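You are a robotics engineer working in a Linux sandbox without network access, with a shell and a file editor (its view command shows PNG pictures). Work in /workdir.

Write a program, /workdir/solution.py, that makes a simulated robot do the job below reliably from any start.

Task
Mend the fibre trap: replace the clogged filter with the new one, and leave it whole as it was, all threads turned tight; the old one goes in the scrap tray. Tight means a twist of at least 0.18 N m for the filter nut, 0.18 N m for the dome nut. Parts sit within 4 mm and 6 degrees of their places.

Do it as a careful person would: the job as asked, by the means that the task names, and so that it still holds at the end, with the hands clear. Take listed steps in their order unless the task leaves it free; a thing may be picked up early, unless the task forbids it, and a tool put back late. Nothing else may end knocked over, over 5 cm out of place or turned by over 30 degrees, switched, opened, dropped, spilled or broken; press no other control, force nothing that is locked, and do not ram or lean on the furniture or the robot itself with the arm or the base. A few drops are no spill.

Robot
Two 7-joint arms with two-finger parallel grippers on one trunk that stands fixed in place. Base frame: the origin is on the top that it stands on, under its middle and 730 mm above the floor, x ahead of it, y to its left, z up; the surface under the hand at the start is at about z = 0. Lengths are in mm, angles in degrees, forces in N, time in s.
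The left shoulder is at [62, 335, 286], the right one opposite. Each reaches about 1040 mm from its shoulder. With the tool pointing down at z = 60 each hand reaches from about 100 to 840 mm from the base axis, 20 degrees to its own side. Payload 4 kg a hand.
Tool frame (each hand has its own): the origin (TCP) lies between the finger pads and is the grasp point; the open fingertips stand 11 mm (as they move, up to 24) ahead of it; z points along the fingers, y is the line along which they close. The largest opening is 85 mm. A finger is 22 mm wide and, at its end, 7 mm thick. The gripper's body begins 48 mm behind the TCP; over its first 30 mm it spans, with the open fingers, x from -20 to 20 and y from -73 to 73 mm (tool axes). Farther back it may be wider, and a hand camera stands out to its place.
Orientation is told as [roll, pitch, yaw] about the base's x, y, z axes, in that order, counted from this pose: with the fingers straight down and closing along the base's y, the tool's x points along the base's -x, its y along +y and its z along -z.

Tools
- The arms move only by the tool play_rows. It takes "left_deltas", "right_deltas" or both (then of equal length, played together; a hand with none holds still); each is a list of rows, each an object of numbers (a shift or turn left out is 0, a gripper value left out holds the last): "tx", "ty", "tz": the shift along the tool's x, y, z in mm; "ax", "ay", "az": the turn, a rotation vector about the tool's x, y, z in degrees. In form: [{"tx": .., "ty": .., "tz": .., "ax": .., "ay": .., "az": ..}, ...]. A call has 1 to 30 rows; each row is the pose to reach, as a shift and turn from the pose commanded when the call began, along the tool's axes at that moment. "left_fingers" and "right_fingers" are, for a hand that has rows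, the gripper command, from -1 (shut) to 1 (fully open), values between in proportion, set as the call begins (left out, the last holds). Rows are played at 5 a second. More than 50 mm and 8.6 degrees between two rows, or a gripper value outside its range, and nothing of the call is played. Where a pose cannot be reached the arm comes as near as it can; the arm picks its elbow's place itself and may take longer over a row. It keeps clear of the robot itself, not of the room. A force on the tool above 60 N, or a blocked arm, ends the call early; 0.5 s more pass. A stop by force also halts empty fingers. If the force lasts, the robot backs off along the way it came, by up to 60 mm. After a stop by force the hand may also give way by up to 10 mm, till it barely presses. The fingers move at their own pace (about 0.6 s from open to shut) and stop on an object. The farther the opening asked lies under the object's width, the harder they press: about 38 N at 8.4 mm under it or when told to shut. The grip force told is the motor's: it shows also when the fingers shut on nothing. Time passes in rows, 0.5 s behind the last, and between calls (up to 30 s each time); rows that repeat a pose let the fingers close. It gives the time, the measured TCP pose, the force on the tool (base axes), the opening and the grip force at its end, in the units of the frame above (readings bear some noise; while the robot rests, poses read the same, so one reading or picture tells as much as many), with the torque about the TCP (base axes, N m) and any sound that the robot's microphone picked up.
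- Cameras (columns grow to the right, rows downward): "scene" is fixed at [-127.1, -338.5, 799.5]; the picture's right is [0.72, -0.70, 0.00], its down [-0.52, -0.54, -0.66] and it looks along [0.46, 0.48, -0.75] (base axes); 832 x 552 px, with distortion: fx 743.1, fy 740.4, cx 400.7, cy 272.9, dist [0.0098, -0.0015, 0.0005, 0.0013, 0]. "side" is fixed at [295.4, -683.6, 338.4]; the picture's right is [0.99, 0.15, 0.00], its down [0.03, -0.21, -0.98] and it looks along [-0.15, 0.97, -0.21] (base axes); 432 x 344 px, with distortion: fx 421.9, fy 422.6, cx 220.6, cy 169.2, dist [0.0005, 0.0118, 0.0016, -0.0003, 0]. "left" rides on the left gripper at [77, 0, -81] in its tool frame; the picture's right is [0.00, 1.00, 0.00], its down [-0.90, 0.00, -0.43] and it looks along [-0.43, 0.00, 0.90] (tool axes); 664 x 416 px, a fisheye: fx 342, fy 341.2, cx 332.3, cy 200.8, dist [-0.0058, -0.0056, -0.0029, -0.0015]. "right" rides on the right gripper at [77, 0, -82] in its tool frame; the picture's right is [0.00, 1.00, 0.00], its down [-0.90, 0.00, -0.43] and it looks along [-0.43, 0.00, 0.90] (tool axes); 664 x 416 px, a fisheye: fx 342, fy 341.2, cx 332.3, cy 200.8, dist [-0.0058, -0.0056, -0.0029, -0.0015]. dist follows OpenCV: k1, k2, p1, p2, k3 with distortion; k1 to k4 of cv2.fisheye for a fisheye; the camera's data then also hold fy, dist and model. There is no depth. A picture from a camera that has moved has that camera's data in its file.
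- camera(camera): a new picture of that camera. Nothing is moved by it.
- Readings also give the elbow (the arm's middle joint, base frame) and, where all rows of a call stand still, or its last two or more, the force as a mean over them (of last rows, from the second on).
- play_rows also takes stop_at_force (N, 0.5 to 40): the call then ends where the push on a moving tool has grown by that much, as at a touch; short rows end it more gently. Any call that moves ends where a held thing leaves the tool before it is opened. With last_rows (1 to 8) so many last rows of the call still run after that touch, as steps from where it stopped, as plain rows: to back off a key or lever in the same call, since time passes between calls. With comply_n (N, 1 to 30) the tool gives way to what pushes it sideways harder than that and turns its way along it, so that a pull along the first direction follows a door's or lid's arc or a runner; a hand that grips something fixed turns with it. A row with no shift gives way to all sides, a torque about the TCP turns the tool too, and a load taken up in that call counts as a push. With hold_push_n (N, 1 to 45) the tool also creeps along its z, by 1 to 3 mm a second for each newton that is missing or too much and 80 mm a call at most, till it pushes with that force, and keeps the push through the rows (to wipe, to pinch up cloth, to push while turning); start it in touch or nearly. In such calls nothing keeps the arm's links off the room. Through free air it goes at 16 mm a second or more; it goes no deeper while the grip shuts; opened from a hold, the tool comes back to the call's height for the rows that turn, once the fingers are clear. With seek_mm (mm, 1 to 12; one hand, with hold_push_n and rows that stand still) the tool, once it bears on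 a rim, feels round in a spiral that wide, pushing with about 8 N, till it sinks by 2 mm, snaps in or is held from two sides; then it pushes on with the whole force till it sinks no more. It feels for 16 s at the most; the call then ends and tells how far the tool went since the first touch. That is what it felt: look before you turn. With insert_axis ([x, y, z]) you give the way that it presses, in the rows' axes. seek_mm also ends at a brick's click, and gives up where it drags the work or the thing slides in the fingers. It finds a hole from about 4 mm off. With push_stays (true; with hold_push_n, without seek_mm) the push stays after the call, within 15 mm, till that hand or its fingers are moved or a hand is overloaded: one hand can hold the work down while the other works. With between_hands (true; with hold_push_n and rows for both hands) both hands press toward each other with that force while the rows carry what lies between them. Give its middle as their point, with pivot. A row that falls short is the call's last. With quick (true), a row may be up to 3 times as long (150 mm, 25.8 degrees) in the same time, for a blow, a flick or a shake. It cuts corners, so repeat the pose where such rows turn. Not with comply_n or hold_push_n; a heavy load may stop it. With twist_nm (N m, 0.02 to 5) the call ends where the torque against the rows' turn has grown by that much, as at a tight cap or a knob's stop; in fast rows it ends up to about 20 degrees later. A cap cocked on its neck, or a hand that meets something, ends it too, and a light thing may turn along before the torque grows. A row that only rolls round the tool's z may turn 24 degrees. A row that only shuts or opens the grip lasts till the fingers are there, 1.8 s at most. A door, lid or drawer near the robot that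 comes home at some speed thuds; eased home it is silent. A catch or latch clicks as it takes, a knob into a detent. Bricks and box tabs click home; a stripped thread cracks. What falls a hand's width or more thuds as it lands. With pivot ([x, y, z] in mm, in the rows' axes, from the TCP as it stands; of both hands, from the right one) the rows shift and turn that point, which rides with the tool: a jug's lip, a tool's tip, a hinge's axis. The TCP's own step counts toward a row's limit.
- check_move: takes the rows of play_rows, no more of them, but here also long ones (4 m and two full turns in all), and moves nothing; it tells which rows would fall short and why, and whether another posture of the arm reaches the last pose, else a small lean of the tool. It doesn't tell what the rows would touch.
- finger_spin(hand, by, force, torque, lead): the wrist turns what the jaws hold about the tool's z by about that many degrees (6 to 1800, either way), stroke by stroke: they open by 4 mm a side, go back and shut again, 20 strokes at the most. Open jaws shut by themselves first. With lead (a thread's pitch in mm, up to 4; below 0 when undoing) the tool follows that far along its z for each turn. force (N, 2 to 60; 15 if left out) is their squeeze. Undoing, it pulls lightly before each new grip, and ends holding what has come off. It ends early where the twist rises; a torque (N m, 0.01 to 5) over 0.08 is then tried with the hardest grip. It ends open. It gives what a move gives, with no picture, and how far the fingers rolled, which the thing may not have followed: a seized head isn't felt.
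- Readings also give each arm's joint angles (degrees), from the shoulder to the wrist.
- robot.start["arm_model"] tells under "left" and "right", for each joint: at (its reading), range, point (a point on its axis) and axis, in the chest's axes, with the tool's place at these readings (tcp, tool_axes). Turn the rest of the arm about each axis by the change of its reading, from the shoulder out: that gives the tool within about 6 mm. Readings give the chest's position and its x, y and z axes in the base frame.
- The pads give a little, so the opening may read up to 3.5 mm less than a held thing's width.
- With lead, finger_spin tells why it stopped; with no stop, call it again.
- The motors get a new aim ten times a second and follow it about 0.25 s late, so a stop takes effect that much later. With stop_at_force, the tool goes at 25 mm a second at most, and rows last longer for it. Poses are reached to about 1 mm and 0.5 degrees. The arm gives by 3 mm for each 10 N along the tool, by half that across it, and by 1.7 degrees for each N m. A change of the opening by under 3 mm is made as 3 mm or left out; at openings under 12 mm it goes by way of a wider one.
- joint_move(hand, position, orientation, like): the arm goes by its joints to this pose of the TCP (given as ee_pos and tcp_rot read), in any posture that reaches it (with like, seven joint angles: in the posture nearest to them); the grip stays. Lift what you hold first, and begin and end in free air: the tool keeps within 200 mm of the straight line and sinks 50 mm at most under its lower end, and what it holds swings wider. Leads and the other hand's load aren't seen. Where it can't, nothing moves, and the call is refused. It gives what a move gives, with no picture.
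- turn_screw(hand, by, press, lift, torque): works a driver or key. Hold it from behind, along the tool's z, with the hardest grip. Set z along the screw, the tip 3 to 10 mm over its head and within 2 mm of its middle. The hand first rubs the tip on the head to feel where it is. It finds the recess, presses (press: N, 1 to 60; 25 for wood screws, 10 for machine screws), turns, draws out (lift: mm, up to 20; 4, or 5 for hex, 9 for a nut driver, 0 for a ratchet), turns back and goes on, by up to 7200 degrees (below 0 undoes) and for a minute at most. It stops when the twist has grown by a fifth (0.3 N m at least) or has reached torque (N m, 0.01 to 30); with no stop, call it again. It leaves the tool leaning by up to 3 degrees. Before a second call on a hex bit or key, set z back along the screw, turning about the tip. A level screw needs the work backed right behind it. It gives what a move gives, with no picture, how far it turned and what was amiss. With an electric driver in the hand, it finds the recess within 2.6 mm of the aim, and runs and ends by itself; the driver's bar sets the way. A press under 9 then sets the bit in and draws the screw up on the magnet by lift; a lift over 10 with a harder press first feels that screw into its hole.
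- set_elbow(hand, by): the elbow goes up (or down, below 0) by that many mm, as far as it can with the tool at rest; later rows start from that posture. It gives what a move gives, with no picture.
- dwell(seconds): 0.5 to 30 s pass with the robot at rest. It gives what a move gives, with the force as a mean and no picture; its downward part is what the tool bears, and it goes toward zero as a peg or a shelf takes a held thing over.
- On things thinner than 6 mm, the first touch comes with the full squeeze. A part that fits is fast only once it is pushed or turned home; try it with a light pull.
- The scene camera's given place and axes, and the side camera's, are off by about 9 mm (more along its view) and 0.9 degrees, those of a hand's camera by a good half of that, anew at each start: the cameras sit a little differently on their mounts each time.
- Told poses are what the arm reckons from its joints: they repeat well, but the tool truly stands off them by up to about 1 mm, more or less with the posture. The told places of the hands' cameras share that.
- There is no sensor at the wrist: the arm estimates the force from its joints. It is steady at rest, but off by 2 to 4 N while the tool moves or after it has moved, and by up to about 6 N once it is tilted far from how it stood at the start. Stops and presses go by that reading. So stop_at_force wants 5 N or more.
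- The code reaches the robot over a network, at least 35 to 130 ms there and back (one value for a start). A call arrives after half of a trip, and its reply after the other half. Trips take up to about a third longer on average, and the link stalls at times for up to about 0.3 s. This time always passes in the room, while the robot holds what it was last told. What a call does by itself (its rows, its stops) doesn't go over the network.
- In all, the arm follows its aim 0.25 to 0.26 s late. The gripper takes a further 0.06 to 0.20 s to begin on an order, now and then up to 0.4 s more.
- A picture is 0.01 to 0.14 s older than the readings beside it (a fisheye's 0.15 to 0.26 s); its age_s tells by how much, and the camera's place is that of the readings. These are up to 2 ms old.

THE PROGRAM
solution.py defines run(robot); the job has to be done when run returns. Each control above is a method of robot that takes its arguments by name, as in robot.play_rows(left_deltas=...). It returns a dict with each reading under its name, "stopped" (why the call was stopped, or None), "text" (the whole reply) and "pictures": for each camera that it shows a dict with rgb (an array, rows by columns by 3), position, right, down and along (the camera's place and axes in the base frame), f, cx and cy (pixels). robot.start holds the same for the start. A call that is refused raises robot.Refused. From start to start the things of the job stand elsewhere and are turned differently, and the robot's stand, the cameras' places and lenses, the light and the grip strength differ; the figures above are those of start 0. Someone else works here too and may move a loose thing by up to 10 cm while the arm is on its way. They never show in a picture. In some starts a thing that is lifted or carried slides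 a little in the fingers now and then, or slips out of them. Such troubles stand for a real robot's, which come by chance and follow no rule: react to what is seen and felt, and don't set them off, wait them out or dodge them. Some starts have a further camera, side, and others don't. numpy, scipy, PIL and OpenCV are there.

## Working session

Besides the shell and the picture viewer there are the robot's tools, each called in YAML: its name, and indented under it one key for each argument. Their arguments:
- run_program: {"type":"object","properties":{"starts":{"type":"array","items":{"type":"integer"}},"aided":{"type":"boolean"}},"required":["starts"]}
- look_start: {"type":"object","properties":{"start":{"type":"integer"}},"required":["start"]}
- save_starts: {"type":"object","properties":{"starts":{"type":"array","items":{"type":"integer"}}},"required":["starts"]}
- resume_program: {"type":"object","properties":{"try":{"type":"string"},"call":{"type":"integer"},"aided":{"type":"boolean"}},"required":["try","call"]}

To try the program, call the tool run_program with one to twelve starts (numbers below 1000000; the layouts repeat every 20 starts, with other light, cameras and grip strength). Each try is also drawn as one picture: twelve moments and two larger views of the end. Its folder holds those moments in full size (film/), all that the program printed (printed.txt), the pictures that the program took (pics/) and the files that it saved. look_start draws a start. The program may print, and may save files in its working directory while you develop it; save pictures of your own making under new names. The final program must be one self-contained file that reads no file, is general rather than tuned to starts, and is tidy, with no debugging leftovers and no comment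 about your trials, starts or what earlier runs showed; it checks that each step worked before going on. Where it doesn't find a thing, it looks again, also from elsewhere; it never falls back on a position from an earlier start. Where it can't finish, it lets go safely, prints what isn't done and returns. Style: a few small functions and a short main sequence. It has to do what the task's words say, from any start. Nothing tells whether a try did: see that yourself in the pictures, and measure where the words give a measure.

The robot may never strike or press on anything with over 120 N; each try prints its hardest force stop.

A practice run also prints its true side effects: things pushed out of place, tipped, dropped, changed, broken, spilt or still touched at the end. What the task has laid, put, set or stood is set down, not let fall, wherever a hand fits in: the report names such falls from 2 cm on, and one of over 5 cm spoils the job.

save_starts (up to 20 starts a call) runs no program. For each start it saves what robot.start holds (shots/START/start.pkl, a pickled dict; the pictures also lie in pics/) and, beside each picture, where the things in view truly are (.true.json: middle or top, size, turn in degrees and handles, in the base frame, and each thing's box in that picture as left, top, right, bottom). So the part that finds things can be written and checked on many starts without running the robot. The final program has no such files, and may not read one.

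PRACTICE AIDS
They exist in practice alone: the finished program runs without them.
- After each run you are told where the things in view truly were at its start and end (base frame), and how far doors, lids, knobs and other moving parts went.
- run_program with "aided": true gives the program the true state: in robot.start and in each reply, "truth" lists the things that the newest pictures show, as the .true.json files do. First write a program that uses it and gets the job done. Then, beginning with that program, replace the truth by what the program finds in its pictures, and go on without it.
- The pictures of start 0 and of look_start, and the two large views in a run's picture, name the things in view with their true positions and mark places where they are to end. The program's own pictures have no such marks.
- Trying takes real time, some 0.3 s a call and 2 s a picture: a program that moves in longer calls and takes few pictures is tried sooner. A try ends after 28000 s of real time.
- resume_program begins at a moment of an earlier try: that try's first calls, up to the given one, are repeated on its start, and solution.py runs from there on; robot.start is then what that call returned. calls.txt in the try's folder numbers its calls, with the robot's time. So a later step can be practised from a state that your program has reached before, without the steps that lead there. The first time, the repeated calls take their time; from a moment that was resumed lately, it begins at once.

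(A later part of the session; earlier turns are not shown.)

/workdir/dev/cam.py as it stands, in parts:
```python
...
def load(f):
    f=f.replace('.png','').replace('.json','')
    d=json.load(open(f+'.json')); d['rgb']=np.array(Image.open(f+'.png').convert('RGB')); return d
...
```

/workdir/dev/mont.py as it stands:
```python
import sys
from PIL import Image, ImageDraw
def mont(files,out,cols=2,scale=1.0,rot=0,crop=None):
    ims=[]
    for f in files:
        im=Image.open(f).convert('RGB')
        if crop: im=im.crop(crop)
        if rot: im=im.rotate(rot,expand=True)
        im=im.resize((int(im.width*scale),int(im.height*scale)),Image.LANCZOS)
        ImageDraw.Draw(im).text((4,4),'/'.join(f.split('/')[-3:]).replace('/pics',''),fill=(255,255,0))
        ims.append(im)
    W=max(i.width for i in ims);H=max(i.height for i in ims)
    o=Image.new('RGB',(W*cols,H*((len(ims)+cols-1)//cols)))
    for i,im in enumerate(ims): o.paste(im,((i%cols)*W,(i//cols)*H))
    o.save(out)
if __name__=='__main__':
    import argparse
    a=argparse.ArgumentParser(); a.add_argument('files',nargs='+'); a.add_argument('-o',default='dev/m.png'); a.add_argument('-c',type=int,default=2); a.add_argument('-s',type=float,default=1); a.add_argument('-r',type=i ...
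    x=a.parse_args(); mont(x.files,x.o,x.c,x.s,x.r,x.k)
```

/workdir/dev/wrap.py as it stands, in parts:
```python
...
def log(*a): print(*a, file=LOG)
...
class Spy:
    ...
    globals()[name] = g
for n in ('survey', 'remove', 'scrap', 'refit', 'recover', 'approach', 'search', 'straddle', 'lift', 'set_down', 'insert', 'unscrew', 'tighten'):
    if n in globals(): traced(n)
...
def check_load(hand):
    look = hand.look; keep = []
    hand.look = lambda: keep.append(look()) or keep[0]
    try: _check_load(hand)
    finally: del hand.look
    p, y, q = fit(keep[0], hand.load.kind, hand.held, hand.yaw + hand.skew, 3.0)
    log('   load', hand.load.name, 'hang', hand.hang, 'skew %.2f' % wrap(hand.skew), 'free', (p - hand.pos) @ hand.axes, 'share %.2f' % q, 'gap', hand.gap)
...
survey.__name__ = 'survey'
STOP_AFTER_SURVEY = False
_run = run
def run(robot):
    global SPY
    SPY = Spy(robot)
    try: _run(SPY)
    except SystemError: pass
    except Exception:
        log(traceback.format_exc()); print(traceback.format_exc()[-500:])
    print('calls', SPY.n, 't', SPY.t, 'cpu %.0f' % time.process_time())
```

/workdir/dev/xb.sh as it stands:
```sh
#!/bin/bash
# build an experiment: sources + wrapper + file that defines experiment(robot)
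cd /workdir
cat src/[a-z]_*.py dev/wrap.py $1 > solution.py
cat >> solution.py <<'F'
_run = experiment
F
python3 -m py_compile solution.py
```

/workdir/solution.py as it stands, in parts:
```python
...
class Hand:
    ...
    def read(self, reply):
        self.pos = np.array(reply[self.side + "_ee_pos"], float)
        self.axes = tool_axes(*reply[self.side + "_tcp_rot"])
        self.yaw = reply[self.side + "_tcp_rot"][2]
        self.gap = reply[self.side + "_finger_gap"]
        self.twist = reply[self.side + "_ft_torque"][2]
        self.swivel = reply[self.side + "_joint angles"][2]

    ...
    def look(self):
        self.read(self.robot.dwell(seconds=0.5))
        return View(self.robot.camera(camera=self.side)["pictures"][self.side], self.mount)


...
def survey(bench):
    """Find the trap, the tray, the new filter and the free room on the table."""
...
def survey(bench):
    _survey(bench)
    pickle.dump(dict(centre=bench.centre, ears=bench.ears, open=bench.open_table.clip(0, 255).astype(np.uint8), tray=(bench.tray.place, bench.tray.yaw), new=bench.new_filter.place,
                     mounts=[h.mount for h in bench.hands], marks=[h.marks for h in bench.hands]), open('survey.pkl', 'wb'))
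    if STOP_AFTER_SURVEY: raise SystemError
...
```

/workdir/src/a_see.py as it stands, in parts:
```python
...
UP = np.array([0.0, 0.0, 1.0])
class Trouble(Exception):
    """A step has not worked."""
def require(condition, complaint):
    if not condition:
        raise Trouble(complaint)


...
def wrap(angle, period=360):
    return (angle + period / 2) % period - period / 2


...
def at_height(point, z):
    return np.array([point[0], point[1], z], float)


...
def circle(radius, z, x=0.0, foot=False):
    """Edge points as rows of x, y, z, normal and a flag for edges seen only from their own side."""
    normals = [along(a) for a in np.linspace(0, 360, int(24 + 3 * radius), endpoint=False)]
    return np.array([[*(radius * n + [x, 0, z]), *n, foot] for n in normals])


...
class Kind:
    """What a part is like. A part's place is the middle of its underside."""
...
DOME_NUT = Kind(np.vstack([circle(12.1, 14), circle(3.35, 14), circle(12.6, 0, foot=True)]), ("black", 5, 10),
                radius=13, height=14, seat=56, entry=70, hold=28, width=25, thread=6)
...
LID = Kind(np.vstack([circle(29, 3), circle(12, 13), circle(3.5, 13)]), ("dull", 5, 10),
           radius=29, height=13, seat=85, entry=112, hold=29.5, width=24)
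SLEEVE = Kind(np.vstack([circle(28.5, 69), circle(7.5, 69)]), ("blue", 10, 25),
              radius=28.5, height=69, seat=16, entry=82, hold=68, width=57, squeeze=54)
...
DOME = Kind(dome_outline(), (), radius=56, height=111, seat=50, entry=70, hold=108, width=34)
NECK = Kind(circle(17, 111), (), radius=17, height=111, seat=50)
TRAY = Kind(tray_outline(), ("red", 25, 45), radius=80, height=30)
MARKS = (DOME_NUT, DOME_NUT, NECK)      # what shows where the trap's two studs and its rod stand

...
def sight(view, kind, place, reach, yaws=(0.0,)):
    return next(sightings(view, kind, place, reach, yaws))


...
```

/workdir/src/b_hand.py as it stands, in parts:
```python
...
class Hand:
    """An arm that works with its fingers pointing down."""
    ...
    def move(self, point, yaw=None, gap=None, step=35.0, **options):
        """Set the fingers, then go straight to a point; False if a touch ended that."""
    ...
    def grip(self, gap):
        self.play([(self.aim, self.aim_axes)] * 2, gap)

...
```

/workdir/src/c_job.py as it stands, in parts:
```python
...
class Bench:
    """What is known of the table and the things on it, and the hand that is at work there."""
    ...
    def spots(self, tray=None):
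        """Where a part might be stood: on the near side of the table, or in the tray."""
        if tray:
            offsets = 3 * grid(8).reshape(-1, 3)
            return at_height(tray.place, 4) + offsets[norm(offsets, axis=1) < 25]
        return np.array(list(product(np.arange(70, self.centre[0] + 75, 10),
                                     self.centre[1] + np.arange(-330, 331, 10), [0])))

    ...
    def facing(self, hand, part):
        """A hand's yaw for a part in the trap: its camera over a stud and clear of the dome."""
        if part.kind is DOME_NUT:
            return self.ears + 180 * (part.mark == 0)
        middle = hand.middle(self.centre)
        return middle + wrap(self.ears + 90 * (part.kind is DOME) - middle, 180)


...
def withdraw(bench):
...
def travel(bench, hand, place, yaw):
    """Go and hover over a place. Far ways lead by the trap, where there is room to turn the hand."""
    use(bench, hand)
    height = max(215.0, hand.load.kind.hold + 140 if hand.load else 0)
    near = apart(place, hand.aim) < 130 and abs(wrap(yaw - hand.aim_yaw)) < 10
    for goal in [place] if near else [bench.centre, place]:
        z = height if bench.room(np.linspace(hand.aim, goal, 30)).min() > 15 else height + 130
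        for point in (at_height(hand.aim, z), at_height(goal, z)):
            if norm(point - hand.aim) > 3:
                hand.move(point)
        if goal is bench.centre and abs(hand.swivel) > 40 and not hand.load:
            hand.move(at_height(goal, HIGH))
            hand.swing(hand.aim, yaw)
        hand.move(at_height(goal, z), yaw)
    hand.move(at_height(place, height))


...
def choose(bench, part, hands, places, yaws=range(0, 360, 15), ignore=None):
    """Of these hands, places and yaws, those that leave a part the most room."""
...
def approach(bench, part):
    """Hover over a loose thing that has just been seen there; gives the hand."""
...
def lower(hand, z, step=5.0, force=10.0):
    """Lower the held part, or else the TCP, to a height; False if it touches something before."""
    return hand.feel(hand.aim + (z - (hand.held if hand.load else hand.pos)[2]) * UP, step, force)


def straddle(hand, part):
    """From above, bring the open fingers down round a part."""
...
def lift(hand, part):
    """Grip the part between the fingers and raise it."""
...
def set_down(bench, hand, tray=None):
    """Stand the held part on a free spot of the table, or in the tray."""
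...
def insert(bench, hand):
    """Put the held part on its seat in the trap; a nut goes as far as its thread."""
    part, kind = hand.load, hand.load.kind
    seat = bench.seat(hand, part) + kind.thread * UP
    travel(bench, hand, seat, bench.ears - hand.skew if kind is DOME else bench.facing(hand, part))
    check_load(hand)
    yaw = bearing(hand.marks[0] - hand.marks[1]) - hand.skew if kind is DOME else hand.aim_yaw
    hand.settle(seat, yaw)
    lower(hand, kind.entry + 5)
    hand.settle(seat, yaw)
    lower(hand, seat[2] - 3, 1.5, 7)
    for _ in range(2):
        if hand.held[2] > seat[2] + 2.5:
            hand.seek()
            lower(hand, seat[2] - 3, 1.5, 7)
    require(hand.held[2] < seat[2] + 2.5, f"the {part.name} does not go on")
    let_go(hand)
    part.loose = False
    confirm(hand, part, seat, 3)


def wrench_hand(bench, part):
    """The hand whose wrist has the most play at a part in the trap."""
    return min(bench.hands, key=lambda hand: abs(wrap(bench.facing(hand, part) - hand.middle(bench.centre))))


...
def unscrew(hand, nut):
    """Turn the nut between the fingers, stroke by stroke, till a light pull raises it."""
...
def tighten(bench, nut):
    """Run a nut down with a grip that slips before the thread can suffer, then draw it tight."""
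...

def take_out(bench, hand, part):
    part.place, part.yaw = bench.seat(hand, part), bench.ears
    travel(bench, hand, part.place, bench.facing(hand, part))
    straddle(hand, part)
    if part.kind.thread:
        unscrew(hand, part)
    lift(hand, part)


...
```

resume_program:
  try: "018_start26"
  call: 502
  aided: true

```text
start 26: the program ran to its end; ended at 1125 s after 20 calls; force stops 1, the hardest at 289 N; side effects: ft sock is still touched; picture: runs/027_start26/film.png
truly, at the start (base frame, mm): new filter middle [62.0, -156.0, 34.0], turned -102.0 degrees; foam sleeve middle [237.0, -70.0, 51.0], turned -90.0 degrees; filter lid middle [237.0, -70.0, 92.0], turned -90.0 degrees; trap dome middle [237.0, -70.0, 106.0], turned -90.0 degrees; filter nut middle [237.0, -70.0, 105.0], turned -90.0 degrees; dome nut middle [237.0, 18.0, 63.0], turned -90.0 degrees; dome nut middle [237.0, -158.0, 63.0], turned -90.0 degrees; scrap tray top [322.0, 246.0, 4.0], turned -67.0 degrees; fibre trap leaflet middle [510.0, -71.0, 133.0], turned -89.0 degrees; scrap tray middle [322.0, 246.0, 15.0], turned -67.0 degrees; clamp bar middle [247.0, -427.0, 21.0], turned 0.0 degrees; clamp bar middle [247.0, -475.0, 21.0], turned 0.0 degrees; heating strip middle [247.0, -520.0, 19.0], turned 0.0 degrees; strip holder middle [247.0, -493.0, 9.0], turned -90.0 degrees; insulating bar middle [247.0, -562.0, 25.0], turned 0.0 degrees
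truly, at the end (base frame, mm): new filter middle [62.0, -156.0, 34.0], turned -102.0 degrees; foam sleeve middle [236.0, -70.0, 52.0], turned -98.0 degrees; filter lid middle [238.0, -70.0, 93.0], turned -108.0 degrees; trap dome middle [148.0, 141.0, 56.0], turned -15.0 degrees; filter nut middle [220.0, -269.0, 7.0], turned 84.0 degrees; dome nut middle [310.0, 100.0, 7.0], turned -7.0 degrees; dome nut middle [290.0, -250.0, 7.0], turned 25.0 degrees; scrap tray top [322.0, 246.0, 4.0], turned -67.0 degrees; fibre trap leaflet middle [510.0, -71.0, 133.0], turned -89.0 degrees; scrap tray middle [322.0, 246.0, 15.0], turned -67.0 degrees; clamp bar middle [247.0, -427.0, 21.0], turned 0.0 degrees; clamp bar middle [247.0, -475.0, 21.0], turned 0.0 degrees; strip holder middle [247.0, -493.0, 9.0], turned -90.0 degrees; heating strip middle [247.0, -520.0, 19.0], turned 0.0 degrees
 shear ([238.0, -70.0], 85.0, -89.0, 0) ([238.0, -71.0], 16.0, -90.0, 0)
 shear ([236.0, -70.0], 85.0, -89.0, 0) ([236.0, -70.0], 16.0, -90.0, 0)
 open ([238.0, -70.0], 85.0, -88.0, 0) ([238.0, -71.0], 16.0, -90.0, 0)
boss up ([238.0, -70.0], 94.0, -88.0, 0) ([238.0, -71.0], 16.0, -90.0, 0)
^^^^^^^^^^^^^^^^^^^^^^
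  File "solution.py", line 372, in play
    require(not stopped or "stop_at_force" in options or "hold_push_n" in options, stopped)
    ~~~~~~~^^^^^^^^^^^^^^^^^^^^^^^^^^^^^^^^^^^^^^^^^^^^^^^^^^^^^^^^^^^^^^^^^^^^^^^^^^^^^^^^
  File "solution.py", line 21, in require
    raise Trouble(complaint)
<run_path>.Trouble: stopped in row 1 (right hand): the force on the tool passed its limit at 289 N (the readings are from after the stop); the commanded pose is now the measured one

calls 20 t 1124.6 cpu 1
```

```bash
cd /workdir; cut -c1-220 runs/027_start26/log.txt | grep -v "truth \(new\|scrap\|fibre\|dome\|trap\|filter nut\|cla\|str\|hea\)" | grep -v "^  \{1,3\}[^ ]" | head -44 | tail -40;  cut -c1-220 runs/026_start26/log.txt | grep -v "truth \(new\|scrap\|fibre\|dome\|trap\|filter nut\|cla\|str\|hea\)" | grep -v "   see" | sed -n 14,34p
```

```text
#2 t1104.8 R 2x[0.0, 0.0, 0.0, 0.0] {'gap': 72.0} -> [237.6, -70.2, 114.2] [0.0, -0.1, -90.0] F[1.2, 1.5, 1.5] Tz 0.15 gap 72.0/0.1 j[-17, 126, 23]
      truth foam sleeve [237.0, -70.0, 51.0] yaw -90.0 tilt 0 [16.0, 85.0]
      truth filter lid [238.0, -70.0, 92.0] yaw -90.0 tilt 0 [85.0, 98.0]
#3 t1106.5 R 6x[0.1, 0.0, 47.7, 0.0]  -> [237.6, -69.8, 66.6] [-0.1, -0.1, -90.0] F[0.5, 1.8, 0.0] Tz 0.21 gap 72.0/0.3 j[-13, 129, 19]
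#4 t1108.2 R 2x[0.0, 0.0, 0.0, 0.0] {'gap': 50.0} -> [237.5, -69.8, 66.6] [-0.1, -0.1, -90.0] F[0.6, 1.8, 0.1] Tz 0.21 gap 56.8/21.0 j[-13, 129, 19]
      truth foam sleeve [238.0, -70.0, 51.0] yaw -90.0 tilt 0 [16.0, 85.0]
#5 t1109.3 R 3x[-0.4, 2.6, 0.1, 0.0]  -> [238.1, -70.8, 66.5] [-0.1, -0.2, -89.9] F[-3.6, 1.6, 0.9] Tz 0.18 gap 56.8/20.3 j[-13, 129, 19]
      truth foam sleeve [238.0, -71.0, 51.0] yaw -90.0 tilt 0 [16.0, 85.0]
      truth filter lid [238.0, -70.0, 92.0] yaw -89.0 tilt 0 [85.0, 98.0]
#6 camera right
#7 t1111.0 R 5x[-0.0, -5.0, 0.0, 0.0]  -> [235.6, -70.1, 66.5] [-0.1, -0.1, -90.0] F[2.1, 2.5, 0.8] Tz 0.22 gap 56.8/20.2 j[-13, 129, 19]
      truth foam sleeve [236.0, -70.0, 51.0] yaw -90.0 tilt 0 [16.0, 85.0]
      truth filter lid [236.0, -70.0, 92.0] yaw -89.0 tilt 0 [85.0, 98.0]
#8 camera right
#9 t1112.2 R 3x[0.0, 2.5, 0.0, 0.0]  -> [237.8, -70.8, 66.6] [-0.1, -0.1, -90.0] F[1.2, 2.8, 1.2] Tz 0.04 gap 56.8/20.2 j[-13, 129, 19]
      truth filter lid [238.0, -70.0, 92.0] yaw -88.0 tilt 0 [85.0, 98.0]
#10 t1113.5 R 2x[0.0, 0.0, 0.0, 0.0] {'gap': 72.0} -> [237.7, -70.8, 66.6] [-0.1, -0.1, -90.0] F[1.3, 2.8, 0.9] Tz 0.05 gap 72.0/0.0 j[-13, 129, 19]
#11 camera right
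#12 t1115.1 R 5x[0.0, 0.0, -47.7, 0.0]  -> [237.4, -71.0, 114.3] [0.0, 0.0, -90.0] F[0.3, 1.8, -0.5] Tz -0.04 gap 72.0/0.0 j[-17, 126, 23]
#13 t1116.5 R 2x[0.0, 0.0, 0.0, 0.0] {'gap': 0.0} -> [237.4, -71.0, 114.1] [0.0, 0.0, -90.0] F[0.3, 1.9, -0.3] Tz -0.03 gap 24.0/34.2 j[-17, 126, 23]
      truth foam sleeve [238.0, -71.0, 50.0] yaw -90.0 tilt 0 [16.0, 85.0]
      truth filter lid [237.0, -70.0, 91.0] yaw -88.0 tilt 0 [85.0, 98.0]
#14 t1117.6 R 3x[0.8, 0.3, -8.9, 0.0]  -> [237.7, -70.4, 123.2] [-0.1, -0.2, -90.0] F[-2.8, 0.7, -1.3] Tz 0.12 gap 24.0/33.8 j[-18, 125, 24]
      truth filter lid [238.0, -70.0, 100.0] yaw -88.0 tilt 0 [94.0, 107.0]
#15 camera right
#16 t1118.8 R 3x[0.0, 0.0, 9.0, 0.0]  -> [237.5, -70.1, 115.1] [-0.1, -0.1, -90.0] F[-1.9, -0.3, 1.4] Tz 0.19 gap 24.0/33.9 j[-17, 126, 23]
#17 t1120.4 R 2x[0.0, 0.0, 0.0, 0.0] {'gap': 72.0} -> [238.1, -69.9, 114.2] [-0.1, 0.0, -90.0] F[0.4, 0.9, -0.2] Tz 0.11 gap 72.4/0.1 j[-17, 125, 23]
#18 t1122.1 R 6x[0.0, 0.0, 47.7, 0.0]  -> [237.9, -70.1, 66.2] [-0.2, -0.1, -90.0] F[0.4, 2.4, 0.8] Tz 0.14 gap 72.4/0.1 j[-14, 129, 19]
#19 t1123.9 R 2x[0.0, 0.0, 0.0, 0.0] {'gap': 50.0} -> [237.8, -70.2, 66.9] [-0.2, -0.1, -90.0] F[0.0, 2.5, 0.6] Tz 0.15 gap 56.8/20.1 j[-14, 129, 19]
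#20 t1124.6 R 3x[2.4, -0.2, -0.3, 0.0]  -> [236.7, -77.1, 64.4] [-1.8, -4.1, -91.3] F[3.6, 3.7, 1.0] Tz -0.02 gap 56.4/18.8 j[-13, 126, 18]
      | stops so far: 1, the hardest at 289 N
      | stopped in row 1 (right hand): the force on the tool passed its limit at 289 N (the readings are from after the stop); the commanded pose is now the measured one
      truth foam sleeve [236.0, -70.0, 52.0] yaw -98.0 tilt 4 [16.0, 89.0]
      truth filter lid [238.0, -70.0, 93.0] yaw -108.0 tilt 4 [85.0, 102.0]
Traceback (most recent call last):
<run_path>.Trouble: stopped in row 1 (right hand): the force on the tool passed its limit at 289 N (the readings are from after the stop); the commanded pose is now the measured one

#8 t1118.5 R 11x[0.0, 0.0, -31.5, 0.0] {'stop_at_force': 15} -> [237.3, -70.8, 98.3] [-0.1, 0.3, -90.0] F[-0.1, 0.0, 0.0] Tz 0.04 gap 57.2/13.1 j[-16, 127, 22]
      truth foam sleeve [237.0, -71.0, 83.0] yaw -90.0 tilt 1 [48.0, 118.0]
      truth filter lid [237.0, -70.0, 124.0] yaw -90.0 tilt 1 [117.0, 131.0]
#9 t1119.2 R 1x[1.5, 0.3, 0.0, 0.0]  -> [237.9, -69.3, 97.9] [-0.1, 0.2, -90.0] F[0.1, -0.1, 0.8] Tz 0.08 gap 57.2/13.7 j[-16, 127, 22]
      truth foam sleeve [238.0, -69.0, 83.0] yaw -90.0 tilt 1 [48.0, 118.0]
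      truth filter lid [238.0, -69.0, 124.0] yaw -90.0 tilt 1 [117.0, 131.0]
#10 t1120.0 R 1x[0.4, -0.1, 0.0, 0.0]  -> [237.9, -69.2, 97.9] [-0.1, 0.3, -90.0] F[0.1, 0.0, 0.7] Tz 0.09 gap 57.2/13.2 j[-16, 127, 22]
#11 t1120.7 R 1x[0.3, -0.1, 0.0, 0.0]  -> [237.6, -68.1, 98.0] [-0.1, 0.3, -90.0] F[0.5, -0.6, 1.0] Tz 0.04 gap 57.2/13.6 j[-16, 127, 22]
      truth foam sleeve [238.0, -68.0, 83.0] yaw -90.0 tilt 1 [48.0, 117.0]
      truth filter lid [237.0, -68.0, 124.0] yaw -90.0 tilt 1 [117.0, 130.0]
#12 t1121.5 R 1x[-0.4, 0.1, 0.0, 0.0]  -> [237.6, -68.2, 97.9] [-0.1, 0.3, -90.0] F[0.5, -0.6, 1.1] Tz 0.04 gap 57.2/13.4 j[-16, 127, 22]
      truth foam sleeve [238.0, -68.0, 82.0] yaw -90.0 tilt 1 [48.0, 117.0]
      truth filter lid [237.0, -68.0, 123.0] yaw -90.0 tilt 1 [117.0, 130.0]
#13 t1122.2 R 1x[-0.3, 0.1, 0.0, 0.0]  -> [237.9, -69.1, 97.5] [-0.1, 0.3, -90.0] F[0.2, 0.1, 1.0] Tz 0.08 gap 57.2/13.0 j[-16, 127, 22]
      truth foam sleeve [238.0, -69.0, 82.0] yaw -90.0 tilt 1 [47.0, 117.0]
      truth filter lid [238.0, -69.0, 123.0] yaw -90.0 tilt 1 [116.0, 130.0]
#14 camera right
      truth clogged filter [238.0, -69.0, 48.0] yaw -91.0 tilt 0 [14.0, 82.0]
#15 t1124.4 R 8x[0.0, 0.0, 10.8, 0.0] {'stop_at_force': 7} -> [237.7, -68.7, 87.4] [-0.1, 0.3, -90.0] F[1.5, 0.3, 0.8] Tz -0.02 gap 57.2/13.0 j[-15, 127, 21]
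      truth foam sleeve [238.0, -69.0, 72.0] yaw -90.0 tilt 1 [37.0, 107.0]
      truth filter lid [237.0, -69.0, 113.0] yaw -90.0 tilt 1 [106.0, 120.0]
```

```bash
cd /workdir; cat > dev/y9.py <<'E'
def sl(robot, tag):
    robot.camera(camera='right')
    T = {t['name']: t for t in robot.truth}
    print(tag, *[(T[n]['centre'][:2], T[n]['foot_top_z'][0], T[n]['yaw'], T[n]['tilt']) for n in ('filter lid', 'foam sleeve') if n in T])
def experiment(robot):
    robot.start = robot.dwell(seconds=0.5)
    h = Hand(robot, 'right'); p = h.pos.copy()
    def test():
        h.grip(72); h.move(p, -90, step=10); h.grip(0)
        h.move(p + 9*UP, step=3); sl(robot, 'boss up'); h.move(p, step=3); h.grip(72)
    h.move(p + 8*UP, step=3)
    for a, o in ((11, {}), (11, {}), (30, dict(quick=True))):
        try:
            r = robot.play_rows(right_deltas=[dict(az=a*(-1)**(k//2)) for k in range(16)] + [dict(az=0)], **o); sl(robot, 'flick %d' % a)
        except robot.Refused as e: print(e)
    h.move(p, step=3); h.grip(72)
    for z, y in ((100, -90), (100, -80), (92, -100), (80, -90)):
        h.move(at_height(p, z), y, step=8); h.grip(0); sl(robot, ' rim'); test()
E
dev/xb.sh dev/y9.py
```

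```text
(no output)
```

resume_program:
  try: "018_start26"
  call: 502
  aided: true

```text
start 26: the program ran to its end; ended at 1159 s after 49 calls; force stops 0; side effects: none; picture: runs/028_start26/film.png
truly, at the start (base frame, mm): new filter middle [62.0, -156.0, 34.0], turned -102.0 degrees; foam sleeve middle [237.0, -70.0, 51.0], turned -90.0 degrees; filter lid middle [237.0, -70.0, 92.0], turned -90.0 degrees; trap dome middle [237.0, -70.0, 106.0], turned -90.0 degrees; filter nut middle [237.0, -70.0, 105.0], turned -90.0 degrees; dome nut middle [237.0, 18.0, 63.0], turned -90.0 degrees; dome nut middle [237.0, -158.0, 63.0], turned -90.0 degrees; scrap tray top [322.0, 246.0, 4.0], turned -67.0 degrees; fibre trap leaflet middle [510.0, -71.0, 133.0], turned -89.0 degrees; scrap tray middle [322.0, 246.0, 15.0], turned -67.0 degrees; clamp bar middle [247.0, -427.0, 21.0], turned 0.0 degrees; clamp bar middle [247.0, -475.0, 21.0], turned 0.0 degrees; heating strip middle [247.0, -520.0, 19.0], turned 0.0 degrees; strip holder middle [247.0, -493.0, 9.0], turned -90.0 degrees; insulating bar middle [247.0, -562.0, 25.0], turned 0.0 degrees
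truly, at the end (base frame, mm): new filter middle [62.0, -156.0, 34.0], turned -102.0 degrees; foam sleeve middle [238.0, -70.0, 51.0], turned -90.0 degrees; filter lid middle [238.0, -70.0, 92.0], turned -89.0 degrees; trap dome middle [148.0, 141.0, 56.0], turned -15.0 degrees; filter nut middle [220.0, -269.0, 7.0], turned 84.0 degrees; dome nut middle [310.0, 100.0, 7.0], turned -7.0 degrees; dome nut middle [290.0, -250.0, 7.0], turned 25.0 degrees; scrap tray top [322.0, 246.0, 4.0], turned -67.0 degrees; fibre trap leaflet middle [510.0, -71.0, 133.0], turned -89.0 degrees; scrap tray middle [322.0, 246.0, 15.0], turned -67.0 degrees; clamp bar middle [247.0, -427.0, 21.0], turned 0.0 degrees; clamp bar middle [247.0, -475.0, 21.0], turned 0.0 degrees; strip holder middle [247.0, -493.0, 9.0], turned -90.0 degrees
flick 11 ([238.0, -70.0], 93.0, -90.0, 0) ([237.0, -70.0], 24.0, -90.0, 0)
flick 11 ([238.0, -70.0], 93.0, -90.0, 0) ([237.0, -70.0], 24.0, -90.0, 0)
row 1 steps farther than a row can; nothing moved
 rim ([238.0, -70.0], 85.0, -90.0, 0) ([238.0, -70.0], 16.0, -90.0, 0)
boss up ([238.0, -70.0], 94.0, -90.0, 0) ([238.0, -70.0], 25.0, -90.0, 0)
 rim ([238.0, -70.0], 85.0, -90.0, 0) ([238.0, -70.0], 16.0, -90.0, 0)
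boss up ([238.0, -70.0], 94.0, -89.0, 0) ([238.0, -70.0], 25.0, -89.0, 0)
 rim ([238.0, -70.0], 85.0, -89.0, 0) ([238.0, -70.0], 16.0, -89.0, 0)
boss up ([238.0, -70.0], 94.0, -89.0, 0) ([238.0, -70.0], 25.0, -89.0, 0)
 rim ([238.0, -70.0], 85.0, -89.0, 0) ([238.0, -70.0], 16.0, -90.0, 0)
boss up ([238.0, -70.0], 94.0, -89.0, 0) ([238.0, -70.0], 16.0, -90.0, 0)
calls 49 t 1158.8 cpu 1
```

```bash
cd /workdir; ls runs/028_start26/pics | grep png | tr '\n' ' '; F=($(ls runs/028_start26/pics/*.png)); python3 dev/mont.py ${F[7]} ${F[9]} runs/022_start26/pics/560_right.png runs/020_start26/pics/564_right.png -o dev/m.png -c 2 -s 2.2 -k 210 90 460 330
```

```text
561_right.png 563_right.png 569_right.png 574_right.png 579_right.png 584_right.png 589_right.png 594_right.png 599_right.png 604_right.png 
```

View /workdir/dev/m.png

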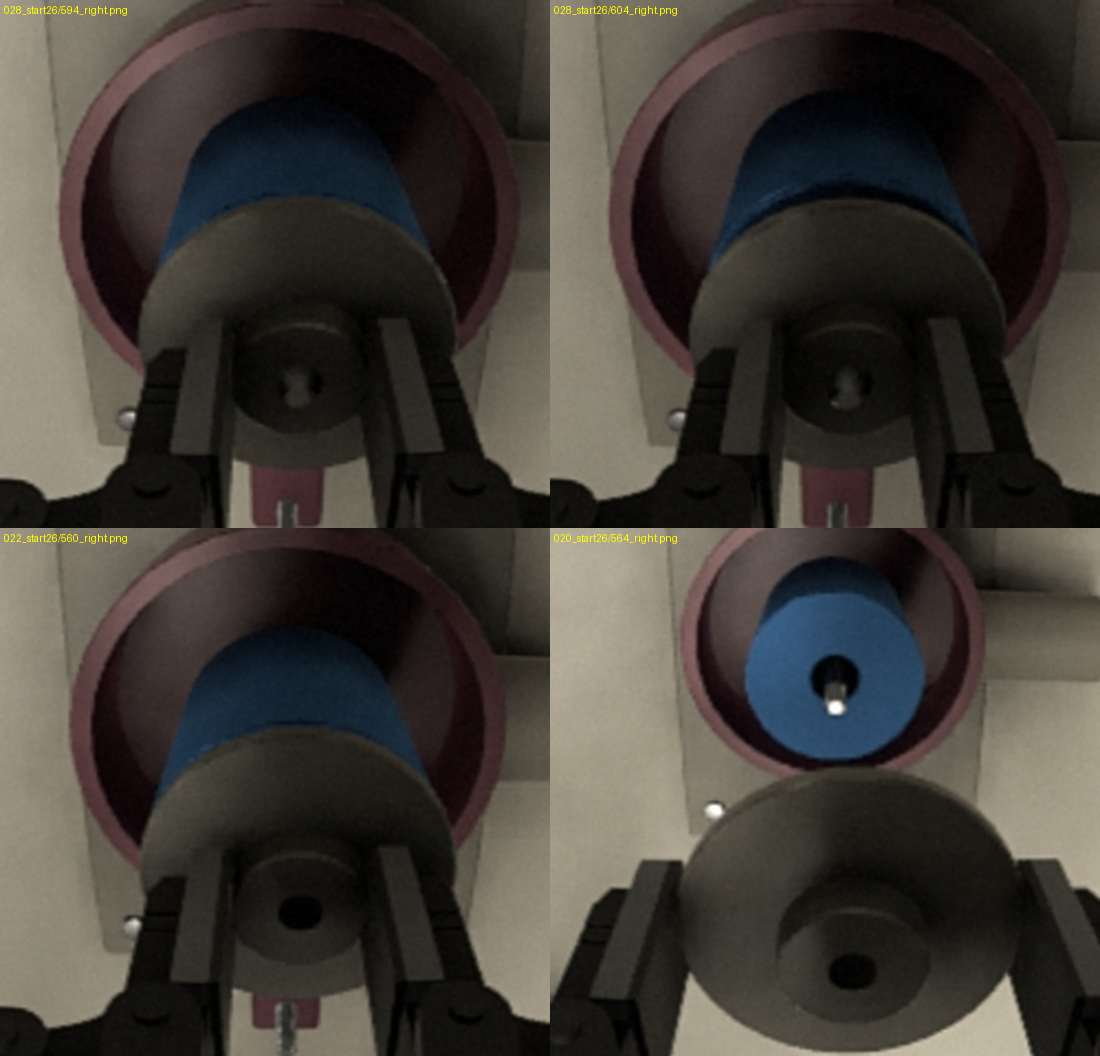

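```bash
cd /workdir; python3 - <<'E'
import re
p='src/a_see.py'; s=open(p).read()
s=s.replace('''NECK = Kind(circle(17, 111), (), radius=17, height=111, seat=50)
''','''NECK = Kind(circle(17, 111), (), radius=17, height=111, seat=50)
SLEEVE_BRIM = Kind(circle(28.5, 69, foot=True), (), radius=28.5, height=69)     # shows beside a raised lid
''')
open(p,'w').write(s)

p='src/c_job.py'; s=open(p).read()
a=s.index('def take_out('); 
s=s[:a]+'''def lift_lid(bench, hand, lid):
    """Lift the lid alone. The sleeve clings to it, and comes free when the two are pinched together."""
    for _ in range(5):
        yaw = hand.aim_yaw
        hand.grip(SLEEVE.width + 16)
        require(lower(hand, LID.seat - 10, 3), "something is in the fingers' way")
        for turn in (-8, 8, 0):
            hand.move(hand.aim, yaw + turn)
            hand.grip(0)
            hand.grip(SLEEVE.width + 16)
        hand.move(at_height(hand.aim, LID.entry + 40), step=15)
        straddle(hand, lid)
        lift(hand, lid)
        if sight(hand.look(), SLEEVE_BRIM, at_height(hand.marks[2], SLEEVE.seat), 4).quality > 0.25:
            return
        insert(bench, hand)
    raise Trouble("the sleeve clings to the lid")


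def take_out(bench, hand, part):
    """Grip a part in the trap and raise it off its seat."""
    part.place, part.yaw = bench.seat(hand, part), bench.ears
    travel(bench, hand, part.place, bench.facing(hand, part))
    if part.kind is LID:
        return lift_lid(bench, hand, part)
    straddle(hand, part)
    if part.kind.thread:
        unscrew(hand, part)
    lift(hand, part)


def remove(bench, part):
    """Take a part off the trap and stand it aside."""
    if not part.loose:
        hands = [wrench_hand(bench, part)] if part.kind is DOME_NUT else bench.hands
        hand = choose(bench, part, hands, bench.spots())[0]
        take_out(bench, hand, part)
        set_down(bench, hand)


def scrap(bench, part):
    """Take the clogged filter out and stand it in the tray."""
    approach(bench, bench.tray)
    hand = choose(bench, part, bench.hands, bench.spots(bench.tray), ignore=bench.tray)[0]
    take_out(bench, hand, part)
    set_down(bench, hand, bench.tray)


def refit(bench, part):
    """Put a part on the trap, and tighten it if it is a nut."""
    if part.loose:
        hand = approach(bench, part)
        straddle(hand, part)
        lift(hand, part)
        travel(bench, hand, bench.seat(hand, part),
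               bench.ears - hand.skew if part.kind is DOME else bench.facing(hand, part))
        insert(bench, hand)
    if part.kind.thread:
        tighten(bench, part)


def recover(bench):
    """After a mishap, free the hand and raise it."""
    hand = bench.hand
    if hand and hand.load:
        part = hand.load
        try:
            check_load(hand)
        except Trouble:
            part.place, hand.load = at_height(hand.pos, 0), None
        else:
            require(lower(hand, 130, 4, 15), f"the {part.name} sticks")
            set_down(bench, hand)
    if hand:
        hand.grip(hand.gap + 10 if hand.gap < 70 else hand.gap)
        hand.move(at_height(hand.aim, max(hand.aim[2], 215)), step=15)


def attempt(bench, step, *part):
    """Do a step, with fresh tries after a mishap; False if it can't be done."""
    for _ in range(3):
        try:
            step(bench, *part)
            return True
        except Trouble as trouble:
            print(f"{step.__name__}: {trouble}")
            recover(bench)
    return False


def run(robot):
    bench = Bench(robot)
    steps = [(survey,), *((remove, part) for part in bench.covers), (scrap, bench.old_filter),
             *((refit, part) for part in (bench.new_filter, *reversed(bench.covers)))]
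    while steps and attempt(bench, *steps[0]):
        steps.pop(0)
    withdraw(bench)
    print("Not done:" if steps else "The trap is mended.", *(f"{s[0].__name__} {s[-1].name}" for s in steps if s[1:]))
'''
s=s.replace('''    """Put the held part on its seat in the trap; a nut goes as far as its thread."""
    part, kind = hand.load, hand.load.kind
    seat = bench.seat(hand, part) + kind.thread * UP
    travel(bench, hand, seat, bench.ears - hand.skew if kind is DOME else bench.facing(hand, part))
''','''    """Lower the held part onto its seat in the trap; a nut goes as far as its thread."""
    part, kind = hand.load, hand.load.kind
    seat = bench.seat(hand, part) + kind.thread * UP
''')
s=s.replace('''        hand.move(at_height(goal, z), yaw)
    hand.move(at_height(place, height))
''','''        if abs(wrap(yaw - hand.aim_yaw)) > 0.5:
            hand.move(at_height(goal, z), yaw)
    if z > height:
        hand.move(at_height(place, height))
''')
open(p,'w').write(s)

p='dev/wrap.py'; s=open(p).read()
s=s.replace("'unscrew', 'tighten'):","'unscrew', 'tighten', 'lift_lid'):")
s=s.replace("STOP_AFTER_SURVEY = False\n",'''STOP_AFTER_SURVEY = False
import zlib, base64
def parts_of(b): return [b.old_filter, b.new_filter, b.tray, *b.covers]
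def dump_state(bench, step, part):
    st = dict(step=step.__name__, part=part[0].name if part else None, centre=bench.centre, ears=bench.ears, dome_room=bench.dome_room,
              open=None if bench.open_table is None else bench.open_table.clip(-12, 240).round().astype(np.int16),
              hand=bench.hand and bench.hand.side, parts=[(p.loose, p.place, p.yaw) for p in parts_of(bench)],
              hands=[(h.mount, h.marks, h.aim, h.aim_axes) for h in bench.hands])
    open('state_%d.z' % (SPY.n + BASE), 'wb').write(zlib.compress(pickle.dumps(st)))
STATE, BASE = None, 0
_attempt = attempt
def attempt(bench, step, *part):
    global STATE
    if STATE:
        if step.__name__ == 'survey':
            bench.centre, bench.ears, bench.dome_room, bench.open_table = STATE['centre'], STATE['ears'], STATE['dome_room'], STATE['open'].astype(float)
            for p, v in zip(parts_of(bench), STATE['parts']): p.loose, p.place, p.yaw = v
            for h, v in zip(bench.hands, STATE['hands']):
                h.mount, h.marks = v[:2]
                if len(v) > 2: h.aim, h.aim_axes = v[2:]
                if h.side == STATE['hand']: bench.hand = h
            return True
        if (step.__name__, part[0].name) != (STATE['step'], STATE['part']): return True
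        STATE = None
    log('== STEP', step.__name__, *[p.name for p in part], '@%d' % (SPY.n + BASE))
    dump_state(bench, step, part)
    return _attempt(bench, step, *part)
''')
s=s.replace("""    SPY = Spy(robot)
""","""    if STATE: robot.start = robot.dwell(seconds=0.5)
    SPY = Spy(robot)
""")
open(p,'w').write(s)
E
cat > dev/rb.sh <<'E'
#!/bin/bash
# build for resuming a run at a step: rb.sh RUN CALL [extra.py]
cd /workdir
cat src/[a-z]_*.py dev/wrap.py > solution.py
echo "STATE, BASE = pickle.loads(zlib.decompress(base64.b64decode('$(base64 -w0 runs/$1/state_$2.z)'))), $2 + 1" >> solution.py
[ -n "$3" ] && cat $3 >> solution.py
python3 -m py_compile solution.py
E
chmod +x dev/rb.sh
grep -n ">> remove\|>> straddle right lid" runs/018_start26/log.txt; sed -n 1,3p runs/018_start26/calls.txt | cut -c1-200; grep -n "^\s*\(48[0-9]\|49[0-9]\|50[0-3]\)\b" runs/018_start26/calls.txt | cut -c1-120 | head -30
```

```text
87:>> remove . left dome nut @59
254:>> remove . right dome nut @195
427:>> remove . dome @339
496:>> remove . filter nut @384
628:>> remove . lid @487
638:>> straddle right lid @495
1 7.6 s joint_move
2 15.8 s joint_move
3 19.1 s joint_move
480:480 1059.3 s play_rows
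481:481 1063.8 s play_rows
482:482 1067.6 s play_rows
483:483 1070.1 s play_rows
484:484 1071.7 s play_rows
485:485 1072.8 s play_rows
486:486 1073.9 s dwell
487:487 1073.9 s camera
488:488 1076.7 s play_rows
489:489 1079.2 s play_rows
490:490 1084.3 s joint_move
491:491 1087.4 s joint_move
492:492 1088.7 s play_rows
493:493 1090.3 s play_rows
494:494 1091.0 s play_rows
495:495 1091.8 s play_rows
496:496 1093.3 s play_rows
497:497 1097.5 s play_rows
498:498 1098.5 s dwell
499:499 1098.6 s camera
500:500 1099.3 s play_rows
501:501 1101.1 s play_rows
502:502 1102.4 s play_rows
503:503 1105.0 s play_rows
```

```bash
cd /workdir; python3 - <<'E'
import pickle, zlib, numpy as np
m = pickle.load(open('runs/018_start26/survey.pkl','rb'))
A=lambda *v: np.array(v,float)
parts=[(False,None,0.),(True,m['new'],0.),(True,*m['tray']),(True,A(310.5,100,0),0.),(True,A(290.5,-250,0),0.),(True,A(148.5,141,0),165.),(True,A(220.5,-269,0),0.),(False,None,0.),(False,None,0.)]
st=dict(step='remove',part='lid',centre=m['centre'],ears=m['ears'],dome_room=[],open=m['open'].astype(np.int16),hand='right',parts=parts,hands=list(zip(m['mounts'],m['marks'])))
open('runs/018_start26/state_487.z','wb').write(zlib.compress(pickle.dumps(st)))
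E
grep -n "see DOME confirm" runs/018_start26/log.txt | cut -c1-150; dev/rb.sh 018_start26 487; wc -c solution.py
```

```text
441:   see DOME confirm r 8 [237.94 -70.26  50.  ] yaw 90.1 q 0.62 d [ 0.08 -0.07 -0.  ] err [ 0.94 -0.26 -0.  ] tyaw -90.0 tilt 0
495:   see DOME confirm r 8 [148.66 140.8   -0.  ] yaw 164.8 q 0.66 d [-0.22 -0.02 -0.  ] err [ 0.66 -0.2  -0.  ] tyaw -15.0 tilt 0
140099 solution.py
```

resume_program:
  try: "018_start26"
  call: 487
  aided: true

```text
start 26: the program ran to its end; ended at 1075 s after 1 calls; force stops 0; side effects: none; picture: runs/029_start26/film.png
truly, at the start (base frame, mm): new filter middle [62.0, -156.0, 34.0], turned -102.0 degrees; foam sleeve middle [237.0, -70.0, 51.0], turned -90.0 degrees; filter lid middle [237.0, -70.0, 92.0], turned -90.0 degrees; trap dome middle [237.0, -70.0, 106.0], turned -90.0 degrees; filter nut middle [237.0, -70.0, 105.0], turned -90.0 degrees; dome nut middle [237.0, 18.0, 63.0], turned -90.0 degrees; dome nut middle [237.0, -158.0, 63.0], turned -90.0 degrees; scrap tray top [322.0, 246.0, 4.0], turned -67.0 degrees; fibre trap leaflet middle [510.0, -71.0, 133.0], turned -89.0 degrees; scrap tray middle [322.0, 246.0, 15.0], turned -67.0 degrees; clamp bar middle [247.0, -427.0, 21.0], turned 0.0 degrees; clamp bar middle [247.0, -475.0, 21.0], turned 0.0 degrees; heating strip middle [247.0, -520.0, 19.0], turned 0.0 degrees; strip holder middle [247.0, -493.0, 9.0], turned -90.0 degrees; insulating bar middle [247.0, -562.0, 25.0], turned 0.0 degrees
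truly, at the end (base frame, mm): new filter middle [62.0, -156.0, 34.0], turned -102.0 degrees; foam sleeve middle [237.0, -70.0, 51.0], turned -90.0 degrees; filter lid middle [237.0, -70.0, 92.0], turned -90.0 degrees; trap dome middle [148.0, 141.0, 56.0], turned -15.0 degrees; filter nut middle [220.0, -269.0, 7.0], turned 84.0 degrees; dome nut middle [310.0, 100.0, 7.0], turned -7.0 degrees; dome nut middle [290.0, -250.0, 7.0], turned 25.0 degrees; scrap tray top [322.0, 246.0, 4.0], turned -67.0 degrees; clamp bar middle [247.0, -427.0, 21.0], turned 0.0 degrees; clamp bar middle [247.0, -475.0, 21.0], turned 0.0 degrees; strip holder middle [247.0, -493.0, 9.0], turned -90.0 degrees; heating strip middle [247.0, -520.0, 19.0], turned 0.0 degrees; insulating bar middle [247.0, -562.0, 25.0], turned 0.0 degrees; fibre trap leaflet middle [510.0, -71.0, 133.0], turned -89.0 degrees
~~~~~~~~~~~~~~~~^^^^^^^^^^^^^^^^^^^^^^^^^^^^^^^^^^^
  File "solution.py", line 353, in within_reach
    return point + (np.clip(out, NEAREST, self.farthest(point[2])) - out) * along(bearing(point - self.shoulder))
                                          ~~~~~~~~~~~~~^^^^^^^^^^
  File "solution.py", line 349, in farthest
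    return math.sqrt(STRETCH ** 2 - (z + WRIST - self.shoulder[2]) ** 2)
           ~~~~~~~~~^^^^^^^^^^^^^^^^^^^^^^^^^^^^^^^^^^^^^^^^^^^^^^^^^^^^
ValueError: math domain error

calls 0 t 0 cpu 1
```

```bash
cd /workdir; python3 - <<'E'
import pickle, zlib
st=pickle.loads(zlib.decompress(open('runs/018_start26/state_487.z','rb').read())); st['hand']='left'
open('runs/018_start26/state_487.z','wb').write(zlib.compress(pickle.dumps(st)))
E
dev/rb.sh 018_start26 487
```

```text
(no output)
```

resume_program:
  try: "018_start26"
  call: 487
  aided: true

```text
start 26: the program ran to its end; ended at 2437 s after 617 calls; force stops 0; side effects: none; picture: runs/030_start26/film.png
truly, at the start (base frame, mm): new filter middle [62.0, -156.0, 34.0], turned -102.0 degrees; foam sleeve middle [237.0, -70.0, 51.0], turned -90.0 degrees; filter lid middle [237.0, -70.0, 92.0], turned -90.0 degrees; trap dome middle [237.0, -70.0, 106.0], turned -90.0 degrees; filter nut middle [237.0, -70.0, 105.0], turned -90.0 degrees; dome nut middle [237.0, 18.0, 63.0], turned -90.0 degrees; dome nut middle [237.0, -158.0, 63.0], turned -90.0 degrees; scrap tray top [322.0, 246.0, 4.0], turned -67.0 degrees; fibre trap leaflet middle [510.0, -71.0, 133.0], turned -89.0 degrees; scrap tray middle [322.0, 246.0, 15.0], turned -67.0 degrees; clamp bar middle [247.0, -427.0, 21.0], turned 0.0 degrees; clamp bar middle [247.0, -475.0, 21.0], turned 0.0 degrees; heating strip middle [247.0, -520.0, 19.0], turned 0.0 degrees; strip holder middle [247.0, -493.0, 9.0], turned -90.0 degrees; insulating bar middle [247.0, -562.0, 25.0], turned 0.0 degrees
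truly, at the end (base frame, mm): new filter middle [237.0, -70.0, 48.0], turned -157.0 degrees; foam sleeve middle [238.0, -69.0, 51.0], turned -111.0 degrees; filter lid middle [238.0, -70.0, 91.0], turned -91.0 degrees; trap dome middle [233.0, -61.0, 106.0], turned -76.0 degrees; filter nut middle [237.0, -70.0, 105.0], turned -126.0 degrees; dome nut middle [310.0, 100.0, 7.0], turned -7.0 degrees; dome nut middle [290.0, -250.0, 7.0], turned 25.0 degrees; clogged filter middle [321.0, 243.0, 38.0], turned -105.0 degrees; scrap tray top [322.0, 246.0, 4.0], turned -67.0 degrees
refit: the dome does not go on
refit: the dome is not to be seen
refit: the dome is not to be seen
Not done: refit dome refit right dome nut refit left dome nut
calls 616 t 2437.2 cpu 394
```

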